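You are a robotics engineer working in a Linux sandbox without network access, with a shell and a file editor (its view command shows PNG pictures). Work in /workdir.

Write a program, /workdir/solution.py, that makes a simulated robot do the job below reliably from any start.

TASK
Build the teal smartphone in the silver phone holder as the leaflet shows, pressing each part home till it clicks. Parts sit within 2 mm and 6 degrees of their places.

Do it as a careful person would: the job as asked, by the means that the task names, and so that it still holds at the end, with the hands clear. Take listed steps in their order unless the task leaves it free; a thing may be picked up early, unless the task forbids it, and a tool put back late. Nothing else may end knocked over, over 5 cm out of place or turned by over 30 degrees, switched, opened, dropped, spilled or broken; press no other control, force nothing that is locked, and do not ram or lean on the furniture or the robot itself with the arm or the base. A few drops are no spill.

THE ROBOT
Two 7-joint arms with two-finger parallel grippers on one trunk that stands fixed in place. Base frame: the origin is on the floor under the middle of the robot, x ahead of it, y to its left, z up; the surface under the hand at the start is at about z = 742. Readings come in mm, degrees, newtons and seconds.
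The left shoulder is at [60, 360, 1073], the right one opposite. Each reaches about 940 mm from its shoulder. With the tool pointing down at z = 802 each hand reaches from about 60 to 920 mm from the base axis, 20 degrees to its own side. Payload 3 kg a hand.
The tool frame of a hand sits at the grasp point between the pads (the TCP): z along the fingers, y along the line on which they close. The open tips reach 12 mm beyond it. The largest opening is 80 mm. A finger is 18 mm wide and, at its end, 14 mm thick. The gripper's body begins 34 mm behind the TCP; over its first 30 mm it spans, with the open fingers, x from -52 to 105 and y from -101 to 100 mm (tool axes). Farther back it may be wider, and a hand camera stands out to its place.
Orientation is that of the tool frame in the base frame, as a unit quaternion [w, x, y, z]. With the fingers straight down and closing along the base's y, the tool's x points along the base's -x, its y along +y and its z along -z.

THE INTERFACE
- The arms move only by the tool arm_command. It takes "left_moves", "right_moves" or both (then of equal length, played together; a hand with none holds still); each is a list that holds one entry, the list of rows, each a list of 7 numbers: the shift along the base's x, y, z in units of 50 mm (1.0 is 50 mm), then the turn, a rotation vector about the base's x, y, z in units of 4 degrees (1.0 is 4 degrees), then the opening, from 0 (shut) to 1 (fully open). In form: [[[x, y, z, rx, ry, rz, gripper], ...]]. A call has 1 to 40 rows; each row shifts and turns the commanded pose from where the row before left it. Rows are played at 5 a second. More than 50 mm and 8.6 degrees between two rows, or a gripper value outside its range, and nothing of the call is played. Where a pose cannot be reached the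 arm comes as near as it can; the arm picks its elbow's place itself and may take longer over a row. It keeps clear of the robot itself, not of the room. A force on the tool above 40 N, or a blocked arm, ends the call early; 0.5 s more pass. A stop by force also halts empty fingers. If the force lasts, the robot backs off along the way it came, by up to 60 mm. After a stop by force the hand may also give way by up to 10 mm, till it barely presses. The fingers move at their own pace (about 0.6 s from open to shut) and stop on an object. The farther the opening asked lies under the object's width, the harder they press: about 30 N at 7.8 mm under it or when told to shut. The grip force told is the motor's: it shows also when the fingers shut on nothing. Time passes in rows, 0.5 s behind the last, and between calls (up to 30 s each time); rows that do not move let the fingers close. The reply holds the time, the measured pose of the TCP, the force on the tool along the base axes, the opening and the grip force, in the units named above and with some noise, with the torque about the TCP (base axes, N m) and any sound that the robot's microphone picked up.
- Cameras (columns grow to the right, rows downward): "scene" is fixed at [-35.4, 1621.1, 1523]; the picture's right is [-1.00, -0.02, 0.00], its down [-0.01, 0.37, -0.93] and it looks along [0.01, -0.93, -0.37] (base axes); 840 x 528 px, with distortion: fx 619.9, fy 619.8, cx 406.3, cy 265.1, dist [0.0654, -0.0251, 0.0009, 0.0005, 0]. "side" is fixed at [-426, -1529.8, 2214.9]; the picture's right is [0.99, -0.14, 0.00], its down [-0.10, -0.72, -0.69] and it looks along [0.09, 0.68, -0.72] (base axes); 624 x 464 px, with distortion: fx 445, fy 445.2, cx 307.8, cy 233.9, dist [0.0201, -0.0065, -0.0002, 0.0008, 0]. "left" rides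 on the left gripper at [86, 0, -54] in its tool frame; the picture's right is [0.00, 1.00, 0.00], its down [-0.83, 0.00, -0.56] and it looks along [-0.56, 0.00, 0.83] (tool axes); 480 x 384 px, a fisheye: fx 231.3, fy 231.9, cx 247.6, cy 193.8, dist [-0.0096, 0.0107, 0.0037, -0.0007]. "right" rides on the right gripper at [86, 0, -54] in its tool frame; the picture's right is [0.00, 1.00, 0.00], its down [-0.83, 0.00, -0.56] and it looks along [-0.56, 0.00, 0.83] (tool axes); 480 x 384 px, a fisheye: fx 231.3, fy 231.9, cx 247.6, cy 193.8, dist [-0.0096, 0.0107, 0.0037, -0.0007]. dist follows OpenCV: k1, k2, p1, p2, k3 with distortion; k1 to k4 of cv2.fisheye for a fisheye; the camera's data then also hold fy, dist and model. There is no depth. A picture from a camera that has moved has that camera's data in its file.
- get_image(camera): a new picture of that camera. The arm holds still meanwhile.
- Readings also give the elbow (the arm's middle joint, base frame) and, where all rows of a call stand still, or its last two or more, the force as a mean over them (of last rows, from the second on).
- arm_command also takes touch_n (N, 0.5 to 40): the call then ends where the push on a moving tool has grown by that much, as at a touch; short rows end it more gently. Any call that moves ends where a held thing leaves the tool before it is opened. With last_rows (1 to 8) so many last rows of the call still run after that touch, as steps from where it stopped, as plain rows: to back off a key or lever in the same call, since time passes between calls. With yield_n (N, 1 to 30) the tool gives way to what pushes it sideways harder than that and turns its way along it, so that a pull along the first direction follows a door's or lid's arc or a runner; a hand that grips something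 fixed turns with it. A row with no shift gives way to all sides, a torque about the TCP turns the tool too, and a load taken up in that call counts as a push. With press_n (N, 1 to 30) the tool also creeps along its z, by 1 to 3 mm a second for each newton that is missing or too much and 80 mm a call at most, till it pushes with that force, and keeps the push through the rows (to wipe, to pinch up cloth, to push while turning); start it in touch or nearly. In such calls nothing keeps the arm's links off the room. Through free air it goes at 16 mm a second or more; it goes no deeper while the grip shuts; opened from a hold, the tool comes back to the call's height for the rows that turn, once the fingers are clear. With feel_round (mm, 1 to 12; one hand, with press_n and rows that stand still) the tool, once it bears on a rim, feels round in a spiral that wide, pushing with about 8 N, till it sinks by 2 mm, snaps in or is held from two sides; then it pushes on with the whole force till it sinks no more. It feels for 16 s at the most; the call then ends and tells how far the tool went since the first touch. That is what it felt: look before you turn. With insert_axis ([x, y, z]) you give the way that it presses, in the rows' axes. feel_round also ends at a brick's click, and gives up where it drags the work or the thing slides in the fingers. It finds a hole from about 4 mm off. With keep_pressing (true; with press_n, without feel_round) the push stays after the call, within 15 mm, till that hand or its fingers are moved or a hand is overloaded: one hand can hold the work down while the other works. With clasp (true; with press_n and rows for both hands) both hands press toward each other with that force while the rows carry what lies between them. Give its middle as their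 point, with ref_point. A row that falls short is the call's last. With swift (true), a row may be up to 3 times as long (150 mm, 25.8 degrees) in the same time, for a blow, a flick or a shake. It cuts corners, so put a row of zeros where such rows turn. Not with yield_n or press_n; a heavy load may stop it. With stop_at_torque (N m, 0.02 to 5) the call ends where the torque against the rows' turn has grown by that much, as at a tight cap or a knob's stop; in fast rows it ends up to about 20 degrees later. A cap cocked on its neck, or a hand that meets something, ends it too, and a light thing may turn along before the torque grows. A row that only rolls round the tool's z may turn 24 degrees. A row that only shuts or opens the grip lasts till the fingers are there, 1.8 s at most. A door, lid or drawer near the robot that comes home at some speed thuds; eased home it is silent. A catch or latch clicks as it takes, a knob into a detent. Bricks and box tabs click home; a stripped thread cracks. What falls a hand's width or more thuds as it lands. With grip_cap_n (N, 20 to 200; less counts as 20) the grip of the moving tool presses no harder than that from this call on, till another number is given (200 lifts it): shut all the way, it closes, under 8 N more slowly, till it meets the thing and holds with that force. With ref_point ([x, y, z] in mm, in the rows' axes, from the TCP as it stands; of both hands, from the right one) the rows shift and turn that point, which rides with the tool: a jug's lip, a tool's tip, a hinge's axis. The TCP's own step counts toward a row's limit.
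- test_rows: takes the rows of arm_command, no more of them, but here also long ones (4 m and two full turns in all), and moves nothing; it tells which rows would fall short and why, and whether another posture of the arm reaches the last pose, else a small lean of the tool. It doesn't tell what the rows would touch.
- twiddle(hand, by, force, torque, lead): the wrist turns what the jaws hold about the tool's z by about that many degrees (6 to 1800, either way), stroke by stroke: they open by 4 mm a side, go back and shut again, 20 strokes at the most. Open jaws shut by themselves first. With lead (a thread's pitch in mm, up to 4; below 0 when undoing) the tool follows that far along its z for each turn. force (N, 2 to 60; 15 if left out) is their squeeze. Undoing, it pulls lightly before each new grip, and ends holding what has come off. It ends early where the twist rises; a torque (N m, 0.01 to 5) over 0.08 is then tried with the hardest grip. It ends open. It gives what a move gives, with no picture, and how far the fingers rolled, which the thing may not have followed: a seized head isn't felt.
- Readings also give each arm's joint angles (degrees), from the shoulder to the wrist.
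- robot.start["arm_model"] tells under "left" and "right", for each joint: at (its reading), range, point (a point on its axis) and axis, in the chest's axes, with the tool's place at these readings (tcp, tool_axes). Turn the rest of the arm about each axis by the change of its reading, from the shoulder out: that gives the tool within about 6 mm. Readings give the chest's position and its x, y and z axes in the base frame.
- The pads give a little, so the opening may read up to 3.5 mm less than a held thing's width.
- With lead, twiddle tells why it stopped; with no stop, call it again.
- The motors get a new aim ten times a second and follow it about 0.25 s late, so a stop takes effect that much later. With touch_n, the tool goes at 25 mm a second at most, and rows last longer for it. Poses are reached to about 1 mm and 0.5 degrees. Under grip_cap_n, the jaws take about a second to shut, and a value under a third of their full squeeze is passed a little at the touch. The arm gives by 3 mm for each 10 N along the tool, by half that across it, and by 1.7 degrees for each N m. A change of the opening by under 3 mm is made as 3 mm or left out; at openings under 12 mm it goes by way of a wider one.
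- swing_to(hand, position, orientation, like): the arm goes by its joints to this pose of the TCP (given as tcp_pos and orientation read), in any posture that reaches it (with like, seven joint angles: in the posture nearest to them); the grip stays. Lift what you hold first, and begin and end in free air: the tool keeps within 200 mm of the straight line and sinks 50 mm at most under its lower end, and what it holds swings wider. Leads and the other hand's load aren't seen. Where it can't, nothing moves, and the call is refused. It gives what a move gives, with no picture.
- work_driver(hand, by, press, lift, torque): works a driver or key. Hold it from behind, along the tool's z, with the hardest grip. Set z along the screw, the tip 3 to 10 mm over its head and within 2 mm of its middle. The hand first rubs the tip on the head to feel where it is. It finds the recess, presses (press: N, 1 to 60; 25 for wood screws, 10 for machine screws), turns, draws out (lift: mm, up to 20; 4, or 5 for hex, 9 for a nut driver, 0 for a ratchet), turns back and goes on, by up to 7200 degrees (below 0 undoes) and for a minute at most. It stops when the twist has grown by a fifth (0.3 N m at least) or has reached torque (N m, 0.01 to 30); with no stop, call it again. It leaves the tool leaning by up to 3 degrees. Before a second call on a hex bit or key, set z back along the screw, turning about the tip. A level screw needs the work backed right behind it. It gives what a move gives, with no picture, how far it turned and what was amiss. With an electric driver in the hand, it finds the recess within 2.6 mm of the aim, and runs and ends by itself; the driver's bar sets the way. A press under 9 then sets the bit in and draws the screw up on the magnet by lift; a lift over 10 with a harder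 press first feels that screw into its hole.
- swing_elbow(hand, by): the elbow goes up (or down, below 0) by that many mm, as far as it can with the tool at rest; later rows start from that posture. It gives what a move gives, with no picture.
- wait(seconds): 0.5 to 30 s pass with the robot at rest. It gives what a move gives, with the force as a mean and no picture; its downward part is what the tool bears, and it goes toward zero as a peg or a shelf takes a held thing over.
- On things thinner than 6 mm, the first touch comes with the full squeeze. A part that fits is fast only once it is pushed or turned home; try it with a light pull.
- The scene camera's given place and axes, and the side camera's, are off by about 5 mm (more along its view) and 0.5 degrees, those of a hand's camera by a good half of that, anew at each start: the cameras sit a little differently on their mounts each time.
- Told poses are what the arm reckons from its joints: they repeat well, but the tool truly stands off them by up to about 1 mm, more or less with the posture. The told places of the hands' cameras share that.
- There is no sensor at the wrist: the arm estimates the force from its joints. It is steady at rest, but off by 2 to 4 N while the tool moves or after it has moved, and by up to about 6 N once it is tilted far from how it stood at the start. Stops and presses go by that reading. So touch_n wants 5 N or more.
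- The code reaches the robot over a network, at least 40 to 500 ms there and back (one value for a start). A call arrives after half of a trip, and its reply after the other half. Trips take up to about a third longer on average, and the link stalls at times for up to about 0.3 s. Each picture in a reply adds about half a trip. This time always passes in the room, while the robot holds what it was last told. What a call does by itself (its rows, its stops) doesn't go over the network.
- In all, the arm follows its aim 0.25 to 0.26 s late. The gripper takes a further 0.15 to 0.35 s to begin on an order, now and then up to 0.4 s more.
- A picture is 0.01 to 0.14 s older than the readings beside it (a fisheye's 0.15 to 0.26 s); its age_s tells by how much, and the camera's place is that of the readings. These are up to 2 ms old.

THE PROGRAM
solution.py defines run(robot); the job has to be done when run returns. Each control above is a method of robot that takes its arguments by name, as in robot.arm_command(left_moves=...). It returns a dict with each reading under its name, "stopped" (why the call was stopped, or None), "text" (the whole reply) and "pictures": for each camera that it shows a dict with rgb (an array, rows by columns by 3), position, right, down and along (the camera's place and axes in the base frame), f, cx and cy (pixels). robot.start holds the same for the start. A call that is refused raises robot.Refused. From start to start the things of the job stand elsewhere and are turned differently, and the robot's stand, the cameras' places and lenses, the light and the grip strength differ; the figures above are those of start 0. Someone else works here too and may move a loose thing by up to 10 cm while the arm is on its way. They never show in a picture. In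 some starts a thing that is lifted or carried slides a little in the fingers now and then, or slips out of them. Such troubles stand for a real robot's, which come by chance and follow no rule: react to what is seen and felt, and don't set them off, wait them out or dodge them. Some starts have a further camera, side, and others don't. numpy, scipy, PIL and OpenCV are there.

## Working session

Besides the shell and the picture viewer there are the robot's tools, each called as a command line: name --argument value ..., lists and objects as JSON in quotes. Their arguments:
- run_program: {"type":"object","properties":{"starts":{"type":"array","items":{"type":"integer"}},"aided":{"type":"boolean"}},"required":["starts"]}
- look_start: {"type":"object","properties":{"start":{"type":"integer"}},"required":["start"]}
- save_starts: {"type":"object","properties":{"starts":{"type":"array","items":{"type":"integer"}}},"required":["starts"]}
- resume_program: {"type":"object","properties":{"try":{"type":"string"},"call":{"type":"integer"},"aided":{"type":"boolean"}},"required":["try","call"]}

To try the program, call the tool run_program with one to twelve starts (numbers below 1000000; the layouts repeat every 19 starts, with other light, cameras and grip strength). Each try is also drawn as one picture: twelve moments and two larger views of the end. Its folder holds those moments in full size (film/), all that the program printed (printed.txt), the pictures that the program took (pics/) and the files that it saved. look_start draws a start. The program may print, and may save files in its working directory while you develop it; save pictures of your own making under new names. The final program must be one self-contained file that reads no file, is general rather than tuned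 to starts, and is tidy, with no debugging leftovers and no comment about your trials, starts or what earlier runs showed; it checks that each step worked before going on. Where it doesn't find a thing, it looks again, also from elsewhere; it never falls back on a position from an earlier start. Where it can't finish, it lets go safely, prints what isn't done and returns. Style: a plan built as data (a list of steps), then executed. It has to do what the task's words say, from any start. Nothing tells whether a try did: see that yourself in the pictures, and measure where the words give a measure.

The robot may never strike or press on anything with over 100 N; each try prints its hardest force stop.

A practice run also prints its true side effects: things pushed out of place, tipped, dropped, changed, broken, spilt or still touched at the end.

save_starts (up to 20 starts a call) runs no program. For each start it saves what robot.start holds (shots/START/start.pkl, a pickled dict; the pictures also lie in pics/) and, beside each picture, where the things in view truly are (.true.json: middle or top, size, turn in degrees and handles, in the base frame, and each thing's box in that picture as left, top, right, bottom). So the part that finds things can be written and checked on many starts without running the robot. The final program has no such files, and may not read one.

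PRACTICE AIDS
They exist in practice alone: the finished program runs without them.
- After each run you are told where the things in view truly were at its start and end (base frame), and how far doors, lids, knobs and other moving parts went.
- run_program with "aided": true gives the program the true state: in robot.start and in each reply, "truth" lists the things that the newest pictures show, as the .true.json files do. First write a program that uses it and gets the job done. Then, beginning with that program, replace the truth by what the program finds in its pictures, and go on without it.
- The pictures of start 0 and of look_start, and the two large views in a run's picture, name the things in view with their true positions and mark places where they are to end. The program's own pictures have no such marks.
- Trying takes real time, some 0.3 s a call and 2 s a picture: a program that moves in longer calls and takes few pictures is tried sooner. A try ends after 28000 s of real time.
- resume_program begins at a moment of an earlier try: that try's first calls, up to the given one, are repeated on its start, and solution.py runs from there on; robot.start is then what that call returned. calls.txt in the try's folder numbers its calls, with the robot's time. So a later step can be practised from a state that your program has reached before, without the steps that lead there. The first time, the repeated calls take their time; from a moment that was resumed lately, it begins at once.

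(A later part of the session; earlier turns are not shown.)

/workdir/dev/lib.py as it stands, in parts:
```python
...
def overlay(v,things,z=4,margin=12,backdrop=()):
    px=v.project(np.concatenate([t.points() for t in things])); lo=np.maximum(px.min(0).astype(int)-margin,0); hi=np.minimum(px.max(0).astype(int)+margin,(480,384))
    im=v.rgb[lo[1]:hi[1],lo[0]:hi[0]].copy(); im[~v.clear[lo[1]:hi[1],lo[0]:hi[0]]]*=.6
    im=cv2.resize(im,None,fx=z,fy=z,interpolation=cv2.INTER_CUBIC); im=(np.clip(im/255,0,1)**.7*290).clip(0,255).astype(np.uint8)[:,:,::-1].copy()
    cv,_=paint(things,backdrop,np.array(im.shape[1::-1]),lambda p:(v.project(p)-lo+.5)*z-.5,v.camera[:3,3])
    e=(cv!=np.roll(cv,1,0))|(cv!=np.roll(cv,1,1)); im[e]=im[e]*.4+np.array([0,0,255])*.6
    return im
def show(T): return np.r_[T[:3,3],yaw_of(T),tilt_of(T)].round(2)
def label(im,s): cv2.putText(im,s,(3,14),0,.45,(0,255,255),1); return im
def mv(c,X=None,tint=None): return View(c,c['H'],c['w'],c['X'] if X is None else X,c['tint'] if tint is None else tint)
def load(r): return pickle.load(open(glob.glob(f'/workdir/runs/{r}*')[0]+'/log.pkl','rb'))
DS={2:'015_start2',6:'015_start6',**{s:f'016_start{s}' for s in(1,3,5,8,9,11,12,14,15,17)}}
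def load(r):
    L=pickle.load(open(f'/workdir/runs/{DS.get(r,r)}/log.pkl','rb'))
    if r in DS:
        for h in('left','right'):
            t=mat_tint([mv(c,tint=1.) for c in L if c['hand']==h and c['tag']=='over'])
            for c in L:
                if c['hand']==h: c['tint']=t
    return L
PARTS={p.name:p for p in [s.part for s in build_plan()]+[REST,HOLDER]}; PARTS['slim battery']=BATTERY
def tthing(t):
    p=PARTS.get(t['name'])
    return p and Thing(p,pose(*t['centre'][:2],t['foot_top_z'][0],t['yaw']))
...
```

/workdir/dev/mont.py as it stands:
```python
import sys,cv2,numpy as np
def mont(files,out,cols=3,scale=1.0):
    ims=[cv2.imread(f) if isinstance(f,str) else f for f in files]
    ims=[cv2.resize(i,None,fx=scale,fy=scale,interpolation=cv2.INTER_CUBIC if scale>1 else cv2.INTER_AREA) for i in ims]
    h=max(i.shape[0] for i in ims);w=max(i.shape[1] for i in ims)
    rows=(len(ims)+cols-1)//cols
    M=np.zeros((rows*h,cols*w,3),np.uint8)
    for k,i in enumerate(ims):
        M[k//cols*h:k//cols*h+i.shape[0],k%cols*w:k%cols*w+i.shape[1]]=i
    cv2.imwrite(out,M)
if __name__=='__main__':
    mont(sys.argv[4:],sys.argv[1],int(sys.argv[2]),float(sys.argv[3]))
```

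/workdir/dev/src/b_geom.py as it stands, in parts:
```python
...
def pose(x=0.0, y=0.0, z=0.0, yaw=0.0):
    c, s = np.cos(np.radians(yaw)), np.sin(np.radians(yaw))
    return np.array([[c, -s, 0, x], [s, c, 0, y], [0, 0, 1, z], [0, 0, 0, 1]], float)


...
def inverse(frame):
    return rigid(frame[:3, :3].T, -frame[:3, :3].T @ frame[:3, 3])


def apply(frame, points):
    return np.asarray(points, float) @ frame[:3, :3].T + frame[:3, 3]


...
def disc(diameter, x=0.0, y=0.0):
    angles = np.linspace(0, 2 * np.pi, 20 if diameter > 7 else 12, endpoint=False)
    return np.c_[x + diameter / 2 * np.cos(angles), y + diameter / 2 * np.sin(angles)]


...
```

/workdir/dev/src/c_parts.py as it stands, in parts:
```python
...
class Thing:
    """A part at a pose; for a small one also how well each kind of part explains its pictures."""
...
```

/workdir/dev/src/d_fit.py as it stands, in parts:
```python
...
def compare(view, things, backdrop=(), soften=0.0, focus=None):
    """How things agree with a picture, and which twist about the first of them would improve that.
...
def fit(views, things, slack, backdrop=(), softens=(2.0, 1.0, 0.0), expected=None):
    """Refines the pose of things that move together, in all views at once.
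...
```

```bash
cd /workdir/dev && cat > t18.py <<'E'
from lib import *
ims=[]
for s in DS:
    L=load(s); K,LF,mat=pickle.load(open(f'/tmp/known{s}.pkl','rb')); K=[Thing(PARTS[n],p) for n,p in K]
    C=[c for c in L if c['tag'] not in('over','cal','survey')]
    for a,b in zip(C[::2],C[1::2]):
        tr=[t for t in b['truth'] if a['tag'].startswith(t['name']) and np.hypot(*(t['centre'][:2]-b['H'][:2,3]))<45 and 'shield' in t['name']]
        if not tr: continue
        T=tthing(tr[0]); V=[mv(a),mv(b)]; focus=apply(T.pose,np.r_[np.c_[disc(28), np.zeros(20)], np.c_[disc(28), np.full(20, 7)]]); o=[]
        for y in(0,90):
            f=fit(V,[Thing(T.part,T.pose@pose(yaw=y))],(2,2,1,FIXED,FIXED,5),K,softens=(1,0)); m=[compare(v,[Thing(T.part,f.pose)],K,0,focus) for v in V]; o+=[np.mean([x.score for x in m]),np.mean([x.likeness for x in m])]
            if y==0: ims.append(label(cv2.resize(overlay(V[1],[Thing(T.part,f.pose)],8,5),(260,260)),str(s))); d=show(inverse(T.pose)@f.pose)
        print(s,T.part.name,np.round(o,3),d[:4])
mont(ims,'/workdir/v/a.png',5,1)
E
python t18.py
```

```text
2 processor shield [0.871 0.798 0.663 0.33 ] [-0.42  0.27  0.98  0.12]
6 radio shield [0.874 0.773 0.678 0.544] [-0.36 -0.2   0.41 -0.94]
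1 processor shield [0.805 0.719 0.654 0.361] [-0.5  -0.79  0.01 -0.02]
3 radio shield [0.793 0.734 0.61  0.503] [0.66 0.36 0.09 0.26]
5 processor shield [ 0.496  0.387  0.364 -0.038] [ 1.16 -0.2   0.6   0.05]
5 radio shield [0.775 0.63  0.632 0.478] [-0.27  0.83  0.4  -0.17]
8 radio shield [0.868 0.393 0.692 0.22 ] [ 0.08 -0.55 -0.06 -0.35]
9 radio shield [0.828 0.629 0.627 0.468] [ 0.13 -0.07  0.95  0.73]
11 processor shield [0.834 0.757 0.589 0.225] [ 0.42 -0.32 -0.48  0.62]
11 radio shield [0.854 0.676 0.648 0.508] [ 0.18  0.54 -0.2   0.36]
12 processor shield [0.759 0.584 0.616 0.212] [-0.39  0.51  0.66 -0.82]
12 radio shield [0.826 0.751 0.688 0.583] [-0.21  0.23  0.86 -0.47]
14 processor shield [0.837 0.744 0.619 0.23 ] [ 0.29 -0.11  0.63  0.73]
14 radio shield [0.93  0.662 0.734 0.487] [-0.12  0.74  0.02  0.52]
15 radio shield [0.741 0.669 0.573 0.478] [0.54 0.25 0.66 0.01]
```

View /workdir/v/a.png

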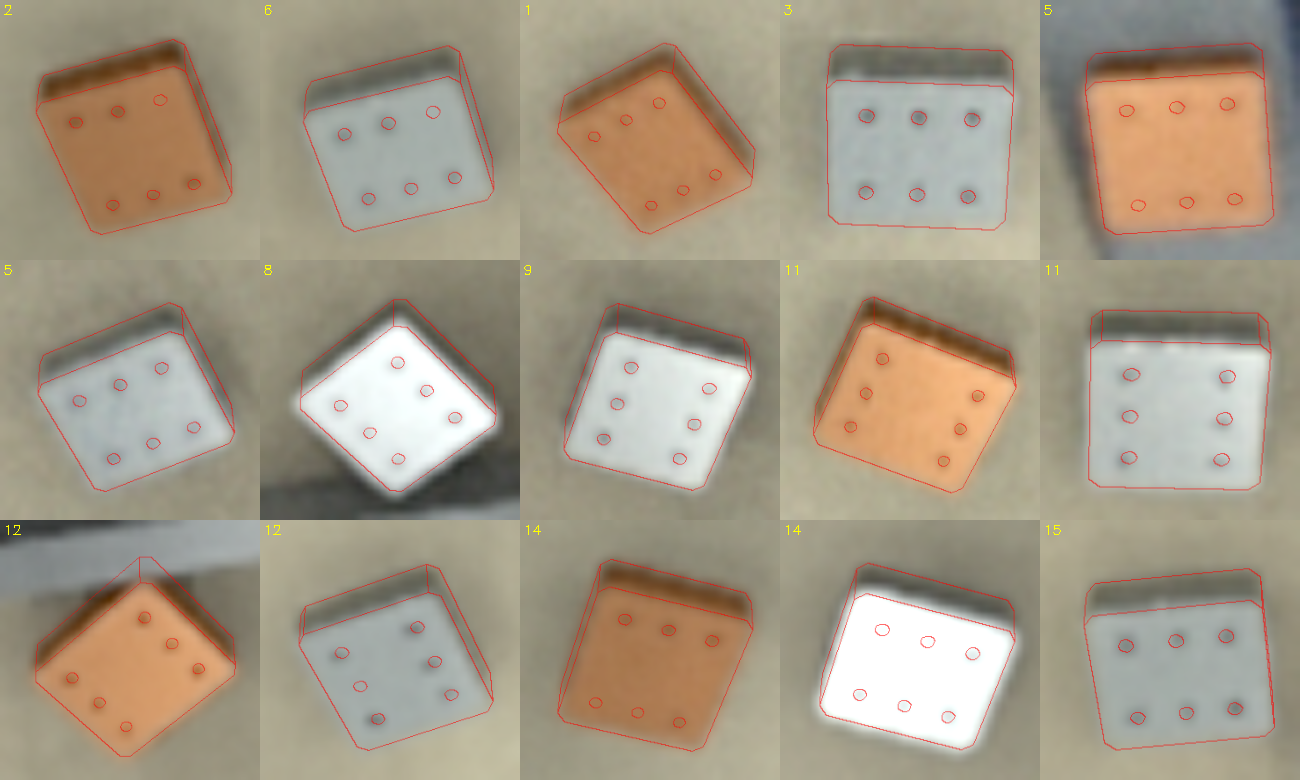

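```bash
cd /workdir/dev; ls; wc -l src/*; cat src/a_head.py src/b_geom.py src/c_parts.py
```

```text
ba.py
base.py
cal6.pkl
cols.pkl
dims.pkl
dims.py
dims2.pkl
dims2.py
e1.py
e10.py
e11.py
e12.py
e13.py
e2.py
e3.py
e4.py
e5.py
e6.py
e7.py
e8.py
e9.py
geo.py
grid.py
lg.py
lib.py
lib0.py
mech.py
models0.py
mont.py
old
ov.py
src
t1.py
t10.py
t11.py
t12.py
t13.py
t14.py
t15.py
t16.py
t17.py
t18.py
t2.py
t3.py
t4.py
t5.py
t6.py
t7.py
t8.py
t9.py
tail_collect.py
truth.pkl
   18 src/a_head.py
  163 src/b_geom.py
  169 src/c_parts.py
  217 src/d_fit.py
  195 src/e_search.py
  106 src/f_hand.py
  868 total
"""Builds the teal smartphone in its holder, part by part, as the leaflet shows.

Every thing is described as a few coloured prisms. Its pose comes from drawing that
description into the hand cameras' pictures and fitting it to them. Each part is picked,
laid on its socket, checked there, and pressed with the fingertips till it is heard to snap.

Units are mm, degrees and newtons; poses are 4 x 4 matrices. A hand's pose has its origin
between the fingertips, z up the hand, y along the closing line and x away from its camera.
"""
import copy
import itertools
from collections import Counter, namedtuple
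from dataclasses import dataclass, field

import cv2
import numpy as np
from scipy.optimize import least_squares, linprog
from scipy.spatial.transform import Rotation


# ---------------------------------------------------------------- poses

def pose(x=0.0, y=0.0, z=0.0, yaw=0.0):
    c, s = np.cos(np.radians(yaw)), np.sin(np.radians(yaw))
    return np.array([[c, -s, 0, x], [s, c, 0, y], [0, 0, 1, z], [0, 0, 0, 1]], float)


def rigid(rotation, position=(0, 0, 0)):
    result = np.eye(4)
    result[:3, :3], result[:3, 3] = rotation, position
    return result


def turn(vector):
    return Rotation.from_rotvec(vector, degrees=True).as_matrix()


def nudged(frame, twist):
    """Shifts a frame and turns it about its own origin, both in its parent's axes."""
    return rigid(turn(twist[3:]) @ frame[:3, :3], frame[:3, 3] + twist[:3])


def twist_between(start, end):
    rotation = Rotation.from_matrix(end[:3, :3] @ start[:3, :3].T)
    return np.r_[end[:3, 3] - start[:3, 3], rotation.as_rotvec(degrees=True)]


def inverse(frame):
    return rigid(frame[:3, :3].T, -frame[:3, :3].T @ frame[:3, 3])


def apply(frame, points):
    return np.asarray(points, float) @ frame[:3, :3].T + frame[:3, 3]


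def yaw_of(frame):
    return np.degrees(np.arctan2(frame[1, 0] - frame[0, 1], frame[0, 0] + frame[1, 1]))


def tilt_of(frame):
    return np.degrees(np.arccos(np.clip(frame[2, 2], -1, 1)))


def levelled(frame, share=1.0):
    """The frame with that share of its tilt taken out."""
    return nudged(frame, share * twist_between(frame, pose(*frame[:3, 3], yaw_of(frame))))


def raised(frame, height):
    return pose(z=height) @ frame


def apart(one, other):
    """Distance of two frames, seen from above."""
    return float(np.hypot(*(one[:2, 3] - other[:2, 3])))


def wrapped(angle):
    return (angle + 180) % 360 - 180


def grid(xs, ys, zs):
    return np.stack(np.meshgrid(xs, ys, zs, indexing="ij"), axis=-1).reshape(-1, 3).astype(float)


# ---------------------------------------------------------------- shapes

Prism = namedtuple("Prism", "colour outline bottom top hole")


def rect(width, length, x=0.0, y=0.0, radius=0.0):
    """A rectangle's outline, counter-clockwise, with rounded corners."""
    points = []
    for quarter, (sx, sy) in enumerate([(1, 1), (-1, 1), (-1, -1), (1, -1)]):
        for angle in np.radians(90 * quarter + np.linspace(0, 90, min(4, int(radius + 1.5)))):
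            points.append([x + sx * (width / 2 - radius) + radius * np.cos(angle),
                           y + sy * (length / 2 - radius) + radius * np.sin(angle)])
    return np.array(points)


def disc(diameter, x=0.0, y=0.0):
    angles = np.linspace(0, 2 * np.pi, 20 if diameter > 7 else 12, endpoint=False)
    return np.c_[x + diameter / 2 * np.cos(angles), y + diameter / 2 * np.sin(angles)]


def solid(colour, outline, bottom, top, hole=None):
    return Prism(colour, np.asarray(outline, float), bottom, top, hole)


def mark(colour, outline, z, hole=None):
    return solid(colour, outline, z, z, hole)


def subdivided(outline, longest=18.0):
    """Adds points along long edges, which the fisheye bends."""
    ends = np.roll(outline, -1, axis=0)
    return np.concatenate([np.linspace(a, b, int(np.linalg.norm(b - a) / longest) + 1, endpoint=False)
                           for a, b in zip(outline, ends)])


def bounds(outline):
    """Middle and half size of the box round an outline."""
    low, high = outline.min(axis=0), outline.max(axis=0)
    return np.r_[low + high, high - low] / 2


class Shape:
    """Upright prisms, cut into layers that can be painted from the bottom up."""

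    def __init__(self, prisms):
        levels = {p.top for p in prisms} | set(np.arange(2.0, 20.0, 2.0))
        self.lids, lid_points, walls, self.wall_faces = [], [], [], []
        for prism in prisms:
            rings = [subdivided(prism.outline)] + ([] if prism.hole is None else [subdivided(prism.hole[::-1])])
            spans = []
            for ring in rings:
                first = sum(map(len, lid_points))
                spans.append(slice(first, first + len(ring)))
                lid_points.append(np.c_[ring, np.full(len(ring), prism.top)])
            self.lids.append((prism.top, prism.colour, spans))
            cuts = sorted({prism.bottom} | {z for z in levels if prism.bottom < z <= prism.top})
            for ring, (low, high) in itertools.product(rings, zip(cuts, cuts[1:])):
                for a, b in zip(ring, np.roll(ring, -1, axis=0)):
                    facing = round(np.arctan2(a[0] - b[0], b[1] - a[1]) / (np.pi / 2))
                    walls.append([[*a, low], [*b, low], [*b, high], [*a, high]])
                    self.wall_faces.append(((low + high) / 2, prism.colour, facing))
        self.lid_points, self.walls = np.concatenate(lid_points), np.array(walls)
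        self.points = np.concatenate([self.lid_points, self.walls[:, 0]])
        self.height = self.points[:, 2].max()
        self.radius = np.linalg.norm(self.points[:, :2], axis=1).max()
        half = bounds(self.points[:, :2])[2:] - 1
        self.underside = grid(*(np.linspace(-h, h, int(h / 1.5) + 2) for h in half), [0])
        self.blocks = np.array([[*bounds(p.outline), p.top, *([0, 0] if p.hole is None else bounds(p.hole)[2:])]
                                for p in prisms if p.top > p.bottom])

    def strokes(self, project, eye, size):
        """The faces turned to the eye that fall on a canvas: height, order, colour, facing and pixels."""
        along, sight = self.walls[:, 1] - self.walls[:, 0], eye - self.walls[:, :2].mean(axis=1)
        front = np.flatnonzero(along[:, 1] * sight[:, 0] > along[:, 0] * sight[:, 1])
        quads, lids = project(self.walls[front]), project(self.lid_points)
        shown = ((quads.max(axis=1) > 0) & (quads.min(axis=1) < size)).all(axis=1)
        quads, lids = np.round(quads * 16).astype(np.int32), np.round(lids * 16).astype(np.int32)
        distance = np.linalg.norm(sight[:, :2], axis=1)
        for index, quad in zip(front[shown], quads[shown]):
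            height, colour, facing = self.wall_faces[index]
            yield height, -distance[index], colour, facing, [quad]
        for order, (height, colour, spans) in enumerate(self.lids):
            yield height, order, colour, None, [lids[span] for span in spans]

    def sideways(self, points):
        """How far each point, in the shape's own axes, lies beside each of its blocks."""
        offset = np.abs(points[:, None, :2] - self.blocks[:, :2])
        in_hole = np.where(self.blocks[:, 5] > 0, (self.blocks[:, 5:] - offset).min(axis=2), -np.inf)
        return np.maximum((offset - self.blocks[:, 2:4]).max(axis=2), in_hole)

    def tops(self, points):
        return np.where(self.sideways(points) < 0, self.blocks[:, 4], 0).max(axis=1)

    def gaps(self, points):
        """How far the points stay from the shape. Room above it counts double."""
        return np.maximum(self.sideways(points), 2 * (points[:, None, 2] - self.blocks[:, 4])).min(axis=1)


# ---------------------------------------------------------------- the things of the job

COLOURS = dict(
    ground=(140, 135, 110), silver=(140, 148, 148), steel=(130, 138, 135), white=(188, 193, 180), screw=(170, 175, 180),
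    frame=(98, 105, 108), rim=(102, 110, 110), foil=(52, 56, 55), text=(105, 110, 108), label=(115, 103, 50),
    black=(27, 30, 28), rubber=(40, 44, 44), plastic=(38, 40, 39), glass=(24, 28, 31), lens=(41, 55, 92),
    yellow=(180, 152, 40), gold=(175, 148, 48), brass=(148, 125, 58), amber=(112, 82, 36), copper=(145, 95, 58),
    red=(138, 48, 34), green=(46, 80, 55), teal=(42, 120, 125), blue=(48, 63, 95), cobalt=(44, 70, 120))
SIDE_SHADE = 0.45
BOARD_TOP, RIM_TOP = 1.3, 2.55
PAD_TOP, FRAME_FLOOR, COVER_TOP = 14.0, 3.3, 10.0

# Where a part is gripped and pressed: middle, size, the lowest and highest point for the fingertips,
# and the hand's yaws that close on it (0 closes along the part's y).
Handle = namedtuple("Handle", "x y width length low top yaws")


@dataclass(eq=False)
class Part:
    name: str
    shape: Shape
    handle: Handle = None
    symmetry: int = 1

    @property
    def small(self):
        return self.shape.radius < 15

    def likes(self, frame):
        """All poses in which the part looks and fits as in this one."""
        return [frame @ pose(yaw=360 * k / self.symmetry) for k in range(self.symmetry)]


@dataclass(eq=False)
class Thing:
    """A part at a pose; for a small one also how well each kind of part explains its pictures."""
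    part: Part
    pose: np.ndarray
    merits: dict = field(default_factory=dict)

    def points(self):
        return apply(self.pose, self.part.shape.points)

    def gaps(self, points):
        return self.part.shape.gaps(apply(inverse(self.pose), points))

    def tops(self, points):
        """How high it stands under each point."""
        local = apply(inverse(self.pose), points)
        local[:, 2] = self.part.shape.tops(local)
        return np.where(local[:, 2] > 0, apply(self.pose, local)[:, 2], 0)


def module(name, colour, width, length, height, *marks):
    """A small block with marks on its top."""
    prisms = [solid(colour, rect(width, length, radius=0.8), 0, height)] + [mark(c, o, height) for c, o in marks]
    handle = Handle(0, 0, width, length, 1.3, height, (0, 90))
    return Part(name, Shape(prisms), handle, 4 if width == length else 2)


def button(name, colour, diameter, height, *marks):
    """A small round part with marks on its top."""
    prisms = [solid(colour, disc(diameter), 0, height)] + [mark(c, o, height) for c, o in marks]
    return Part(name, Shape(prisms), Handle(0, 0, diameter, diameter, 1.3, height, (0,)), 24)


def socket(colour, width, length, x, y):
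    return solid(colour, rect(width + 2.5, length + 2.5, x, y), BOARD_TOP, RIM_TOP, rect(width + 0.95, length + 0.95, x, y))


def vents(spacing):
    return [("black", disc(1.1, x, y)) for x in (-spacing, spacing) for y in (-4, 0, 4)]


def holder_prisms():
    prisms = [solid("silver", rect(93.7, 179.2, radius=7.2), 1.3, 8.45), solid("rubber", rect(43.6, 111.2), 8.45, PAD_TOP),
              mark("yellow", [[-11, 76.8], [11, 76.8], [0, 87.7]], 8.45)]
    for sx, sy in itertools.product((-1, 1), repeat=2):
        prisms += [solid("black", rect(4.84, 23.84, sx * 32.86, sy * 63.18), 8.45, 17.8),
                   solid("black", rect(17, 4.84, sx * 21.94, sy * 72.68), 8.45, 17.8),
                   solid("screw", disc(6.5, sx * 40.6, sy * 83.65), 8.45, 10.8)]
    return prisms


def frame_prisms():
    outline = rect(60, 140, radius=7.7)
    return [solid("glass", outline, 0, 1.7), solid("frame", outline, 1.7, FRAME_FLOOR),
            solid("rim", rect(56.25, 136.1, radius=5.7), FRAME_FLOOR, 5.6, rect(53.8, 133.7, radius=4.7)),
            *[solid("rim", rect(53.8, 0.7, 0, y), FRAME_FLOOR, 4.6) for y in (-42.4, 14.1, 57.85)],
            *[solid("rim", rect(0.7, 8.7, x, 62.5), FRAME_FLOOR, 4.6) for x in (-8.55, 8.55)],
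            *[solid("gold", rect(10, 5.8, x, 62.4), FRAME_FLOOR, 3.9) for x in (-16, 16)],
            mark("foil", rect(44, 46, 0, -13.8, 2.5), FRAME_FLOOR), mark("copper", rect(30, 12, 0, 27.9, 1.5), FRAME_FLOOR)]


def cover_prisms():
    prisms = [solid("teal", rect(60, 140, radius=7.8), 0, COVER_TOP),
              solid("teal", disc(17.6, 0, 16), COVER_TOP, 11.65, disc(15.8, 0, 16))]
    for x in (-16, 0, 16):
        prisms += [solid("steel", disc(14.8, x, 46.7), COVER_TOP, 11.65, disc(12.5, x, 46.7)),
                   mark("plastic", disc(8.8, x, 46.7), COVER_TOP)]
    return prisms


HOLDER = Part("phone holder", Shape(holder_prisms()))
REST = Part("board rest", Shape([solid("black", rect(270, 28.6), 0, 4),
                                 *[solid("rubber", rect(270, 7.5, 0, y), 4, 11) for y in (-10.55, 10.55)]]), symmetry=2)
LEAFLET = Part("leaflet", Shape([solid("white", rect(310, 420, 155, 0), -3, 0)]))
FRAME = Part("phone frame", Shape(frame_prisms()), Handle(0, 0, 60, 140, 1.3, 3.3, (90, 270)))
COVER = Part("back cover", Shape(cover_prisms()), Handle(0, -4, 60, 130, 3, COVER_TOP, (90, 270)))
CHARGING_BOARD = Part("charging board", Shape([
    solid("blue", rect(52.5, 23.1, radius=4), 0, BOARD_TOP), socket("black", 17, 15, -14.45, 0),
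    socket("black", 8, 14, 9.63, 0), socket("black", 7, 13, 20.1, 0),
    solid("silver", rect(7.5, 12.4, 0, -4.4), BOARD_TOP, 5.4)]), Handle(0, -4.4, 7.5, 12.4, 3.1, 5.4, (0, 90, 180, 270)))
MAIN_BOARD = Part("main board", Shape([
    solid("green", rect(52.8, 41.4, radius=2.5), 0, BOARD_TOP), socket("black", 13, 13, -16, 10.5),
    socket("black", 11, 11, 0, 10.5), socket("black", 11, 14, 16, 10.5), socket("steel", 16, 14, -15.6, -10.4),
    socket("steel", 13, 14, 16, -10.4), solid("silver", rect(10, 14, 0.5, -10), BOARD_TOP, 6),
    mark("rubber", rect(6.8, 5.9, 0.5, -11.9), 6)]), Handle(0.5, -10, 10, 14, 3.2, 6, (0, 90, 180, 270)))
BATTERY = Part("battery", Shape([
    solid("plastic", rect(52, 54, radius=2), 0, 6), mark("yellow", rect(52, 9.7, 0, 22.15, 1), 6),
    mark("text", rect(8, 8, 0, -20), 6), mark("text", rect(33, 4.5, 0, 8.5), 6),
    mark("label", rect(29, 4, 0, -10.3), 6)]), Handle(0, 0, 52, 54, 1.8, 6, (90, 270)))
EARPIECE = module("earpiece", "white", 15, 7.4, 6, ("black", rect(10.75, 3.6, radius=1.2)))
RADIO_SHIELD = module("radio shield", "steel", 13, 14, 4.1, *vents(3.5))
PROCESSOR_SHIELD = module("processor shield", "copper", 16, 14, 4.1, *vents(5))
MAIN_CAMERA = module("main camera", "plastic", 13, 13, 6.8, ("steel", disc(9.6)), ("glass", disc(6.5)), ("lens", disc(3.2)))
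WIDE_CAMERA = module("wide camera", "brass", 11, 11, 6.15, ("black", disc(9.3)), ("lens", disc(3)))
ZOOM_CAMERA = module("zoom camera", "cobalt", 11, 14, 6.75, ("black", disc(9.3)), ("lens", disc(3)))
LOUDSPEAKER = module("loudspeaker", "plastic", 17, 15, 6.05,
                     ("silver", rect(13.2, 11.2, radius=2.5)), ("plastic", rect(10.2, 8.2, radius=1.5)))
VIBRATION_UNIT = module("vibration unit", "steel", 8, 14, 4.9, ("amber", rect(5, 8, radius=0.8)))
HEADPHONE_PORT = module("headphone port", "red", 7, 13, 5.4, *[("gold", rect(4, 1.55, 0, y)) for y in (-4, 0, 4)])
LENS_CAP = button("lens cap", "black", 12, 3.8, ("steel", disc(11.2)), ("glass", disc(7.6)), ("lens", disc(3.5)))
READER = button("fingerprint reader", "white", 15, 3.7, ("brass", disc(12)), ("white", disc(11)))

LARGE_PARTS = (COVER, FRAME, REST, MAIN_BOARD, BATTERY, CHARGING_BOARD)
SMALL_PARTS = (EARPIECE, RADIO_SHIELD, PROCESSOR_SHIELD, MAIN_CAMERA, WIDE_CAMERA, ZOOM_CAMERA, LOUDSPEAKER,
               VIBRATION_UNIT, HEADPHONE_PORT, LENS_CAP, READER)


# ---------------------------------------------------------------- the plan

# A part goes to a place on its parent. With a brace, one fingertip holds the phone down at that
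# point of the parent while the other presses: a press beyond the holder's pad would tip it.
Step = namedtuple("Step", "part parent place snaps brace", defaults=(True, None))


def build_plan():
    """The leaflet's panels in order. Within a panel, parts that need more finger room come first."""
    return [
        Step(FRAME, HOLDER, pose(0, 0, PAD_TOP), snaps=False),
        Step(CHARGING_BOARD, FRAME, pose(0, -54.65, FRAME_FLOOR)),
        Step(MAIN_BOARD, FRAME, pose(0, 36, FRAME_FLOOR)),
        Step(EARPIECE, FRAME, pose(0, 62.5, FRAME_FLOOR), brace=(0, 20)),
        Step(RADIO_SHIELD, MAIN_BOARD, pose(16, -10.4, BOARD_TOP)),
        Step(PROCESSOR_SHIELD, MAIN_BOARD, pose(-15.6, -10.4, BOARD_TOP)),
        Step(WIDE_CAMERA, MAIN_BOARD, pose(0, 10.5, BOARD_TOP)),
        Step(MAIN_CAMERA, MAIN_BOARD, pose(-16, 10.5, BOARD_TOP)),
        Step(ZOOM_CAMERA, MAIN_BOARD, pose(16, 10.5, BOARD_TOP)),
        Step(LOUDSPEAKER, CHARGING_BOARD, pose(-14.45, 0, BOARD_TOP)),
        Step(VIBRATION_UNIT, CHARGING_BOARD, pose(9.63, 0, BOARD_TOP)),
        Step(HEADPHONE_PORT, CHARGING_BOARD, pose(20.1, 0, BOARD_TOP)),
        Step(BATTERY, FRAME, pose(0, -14.15, FRAME_FLOOR)),
        Step(COVER, FRAME, pose(0, 0, FRAME_FLOOR)),
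        *[Step(LENS_CAP, COVER, pose(x, 46.7, COVER_TOP)) for x in (0, -16, 16)],
        Step(READER, COVER, pose(0, 16, COVER_TOP)),
    ]
```

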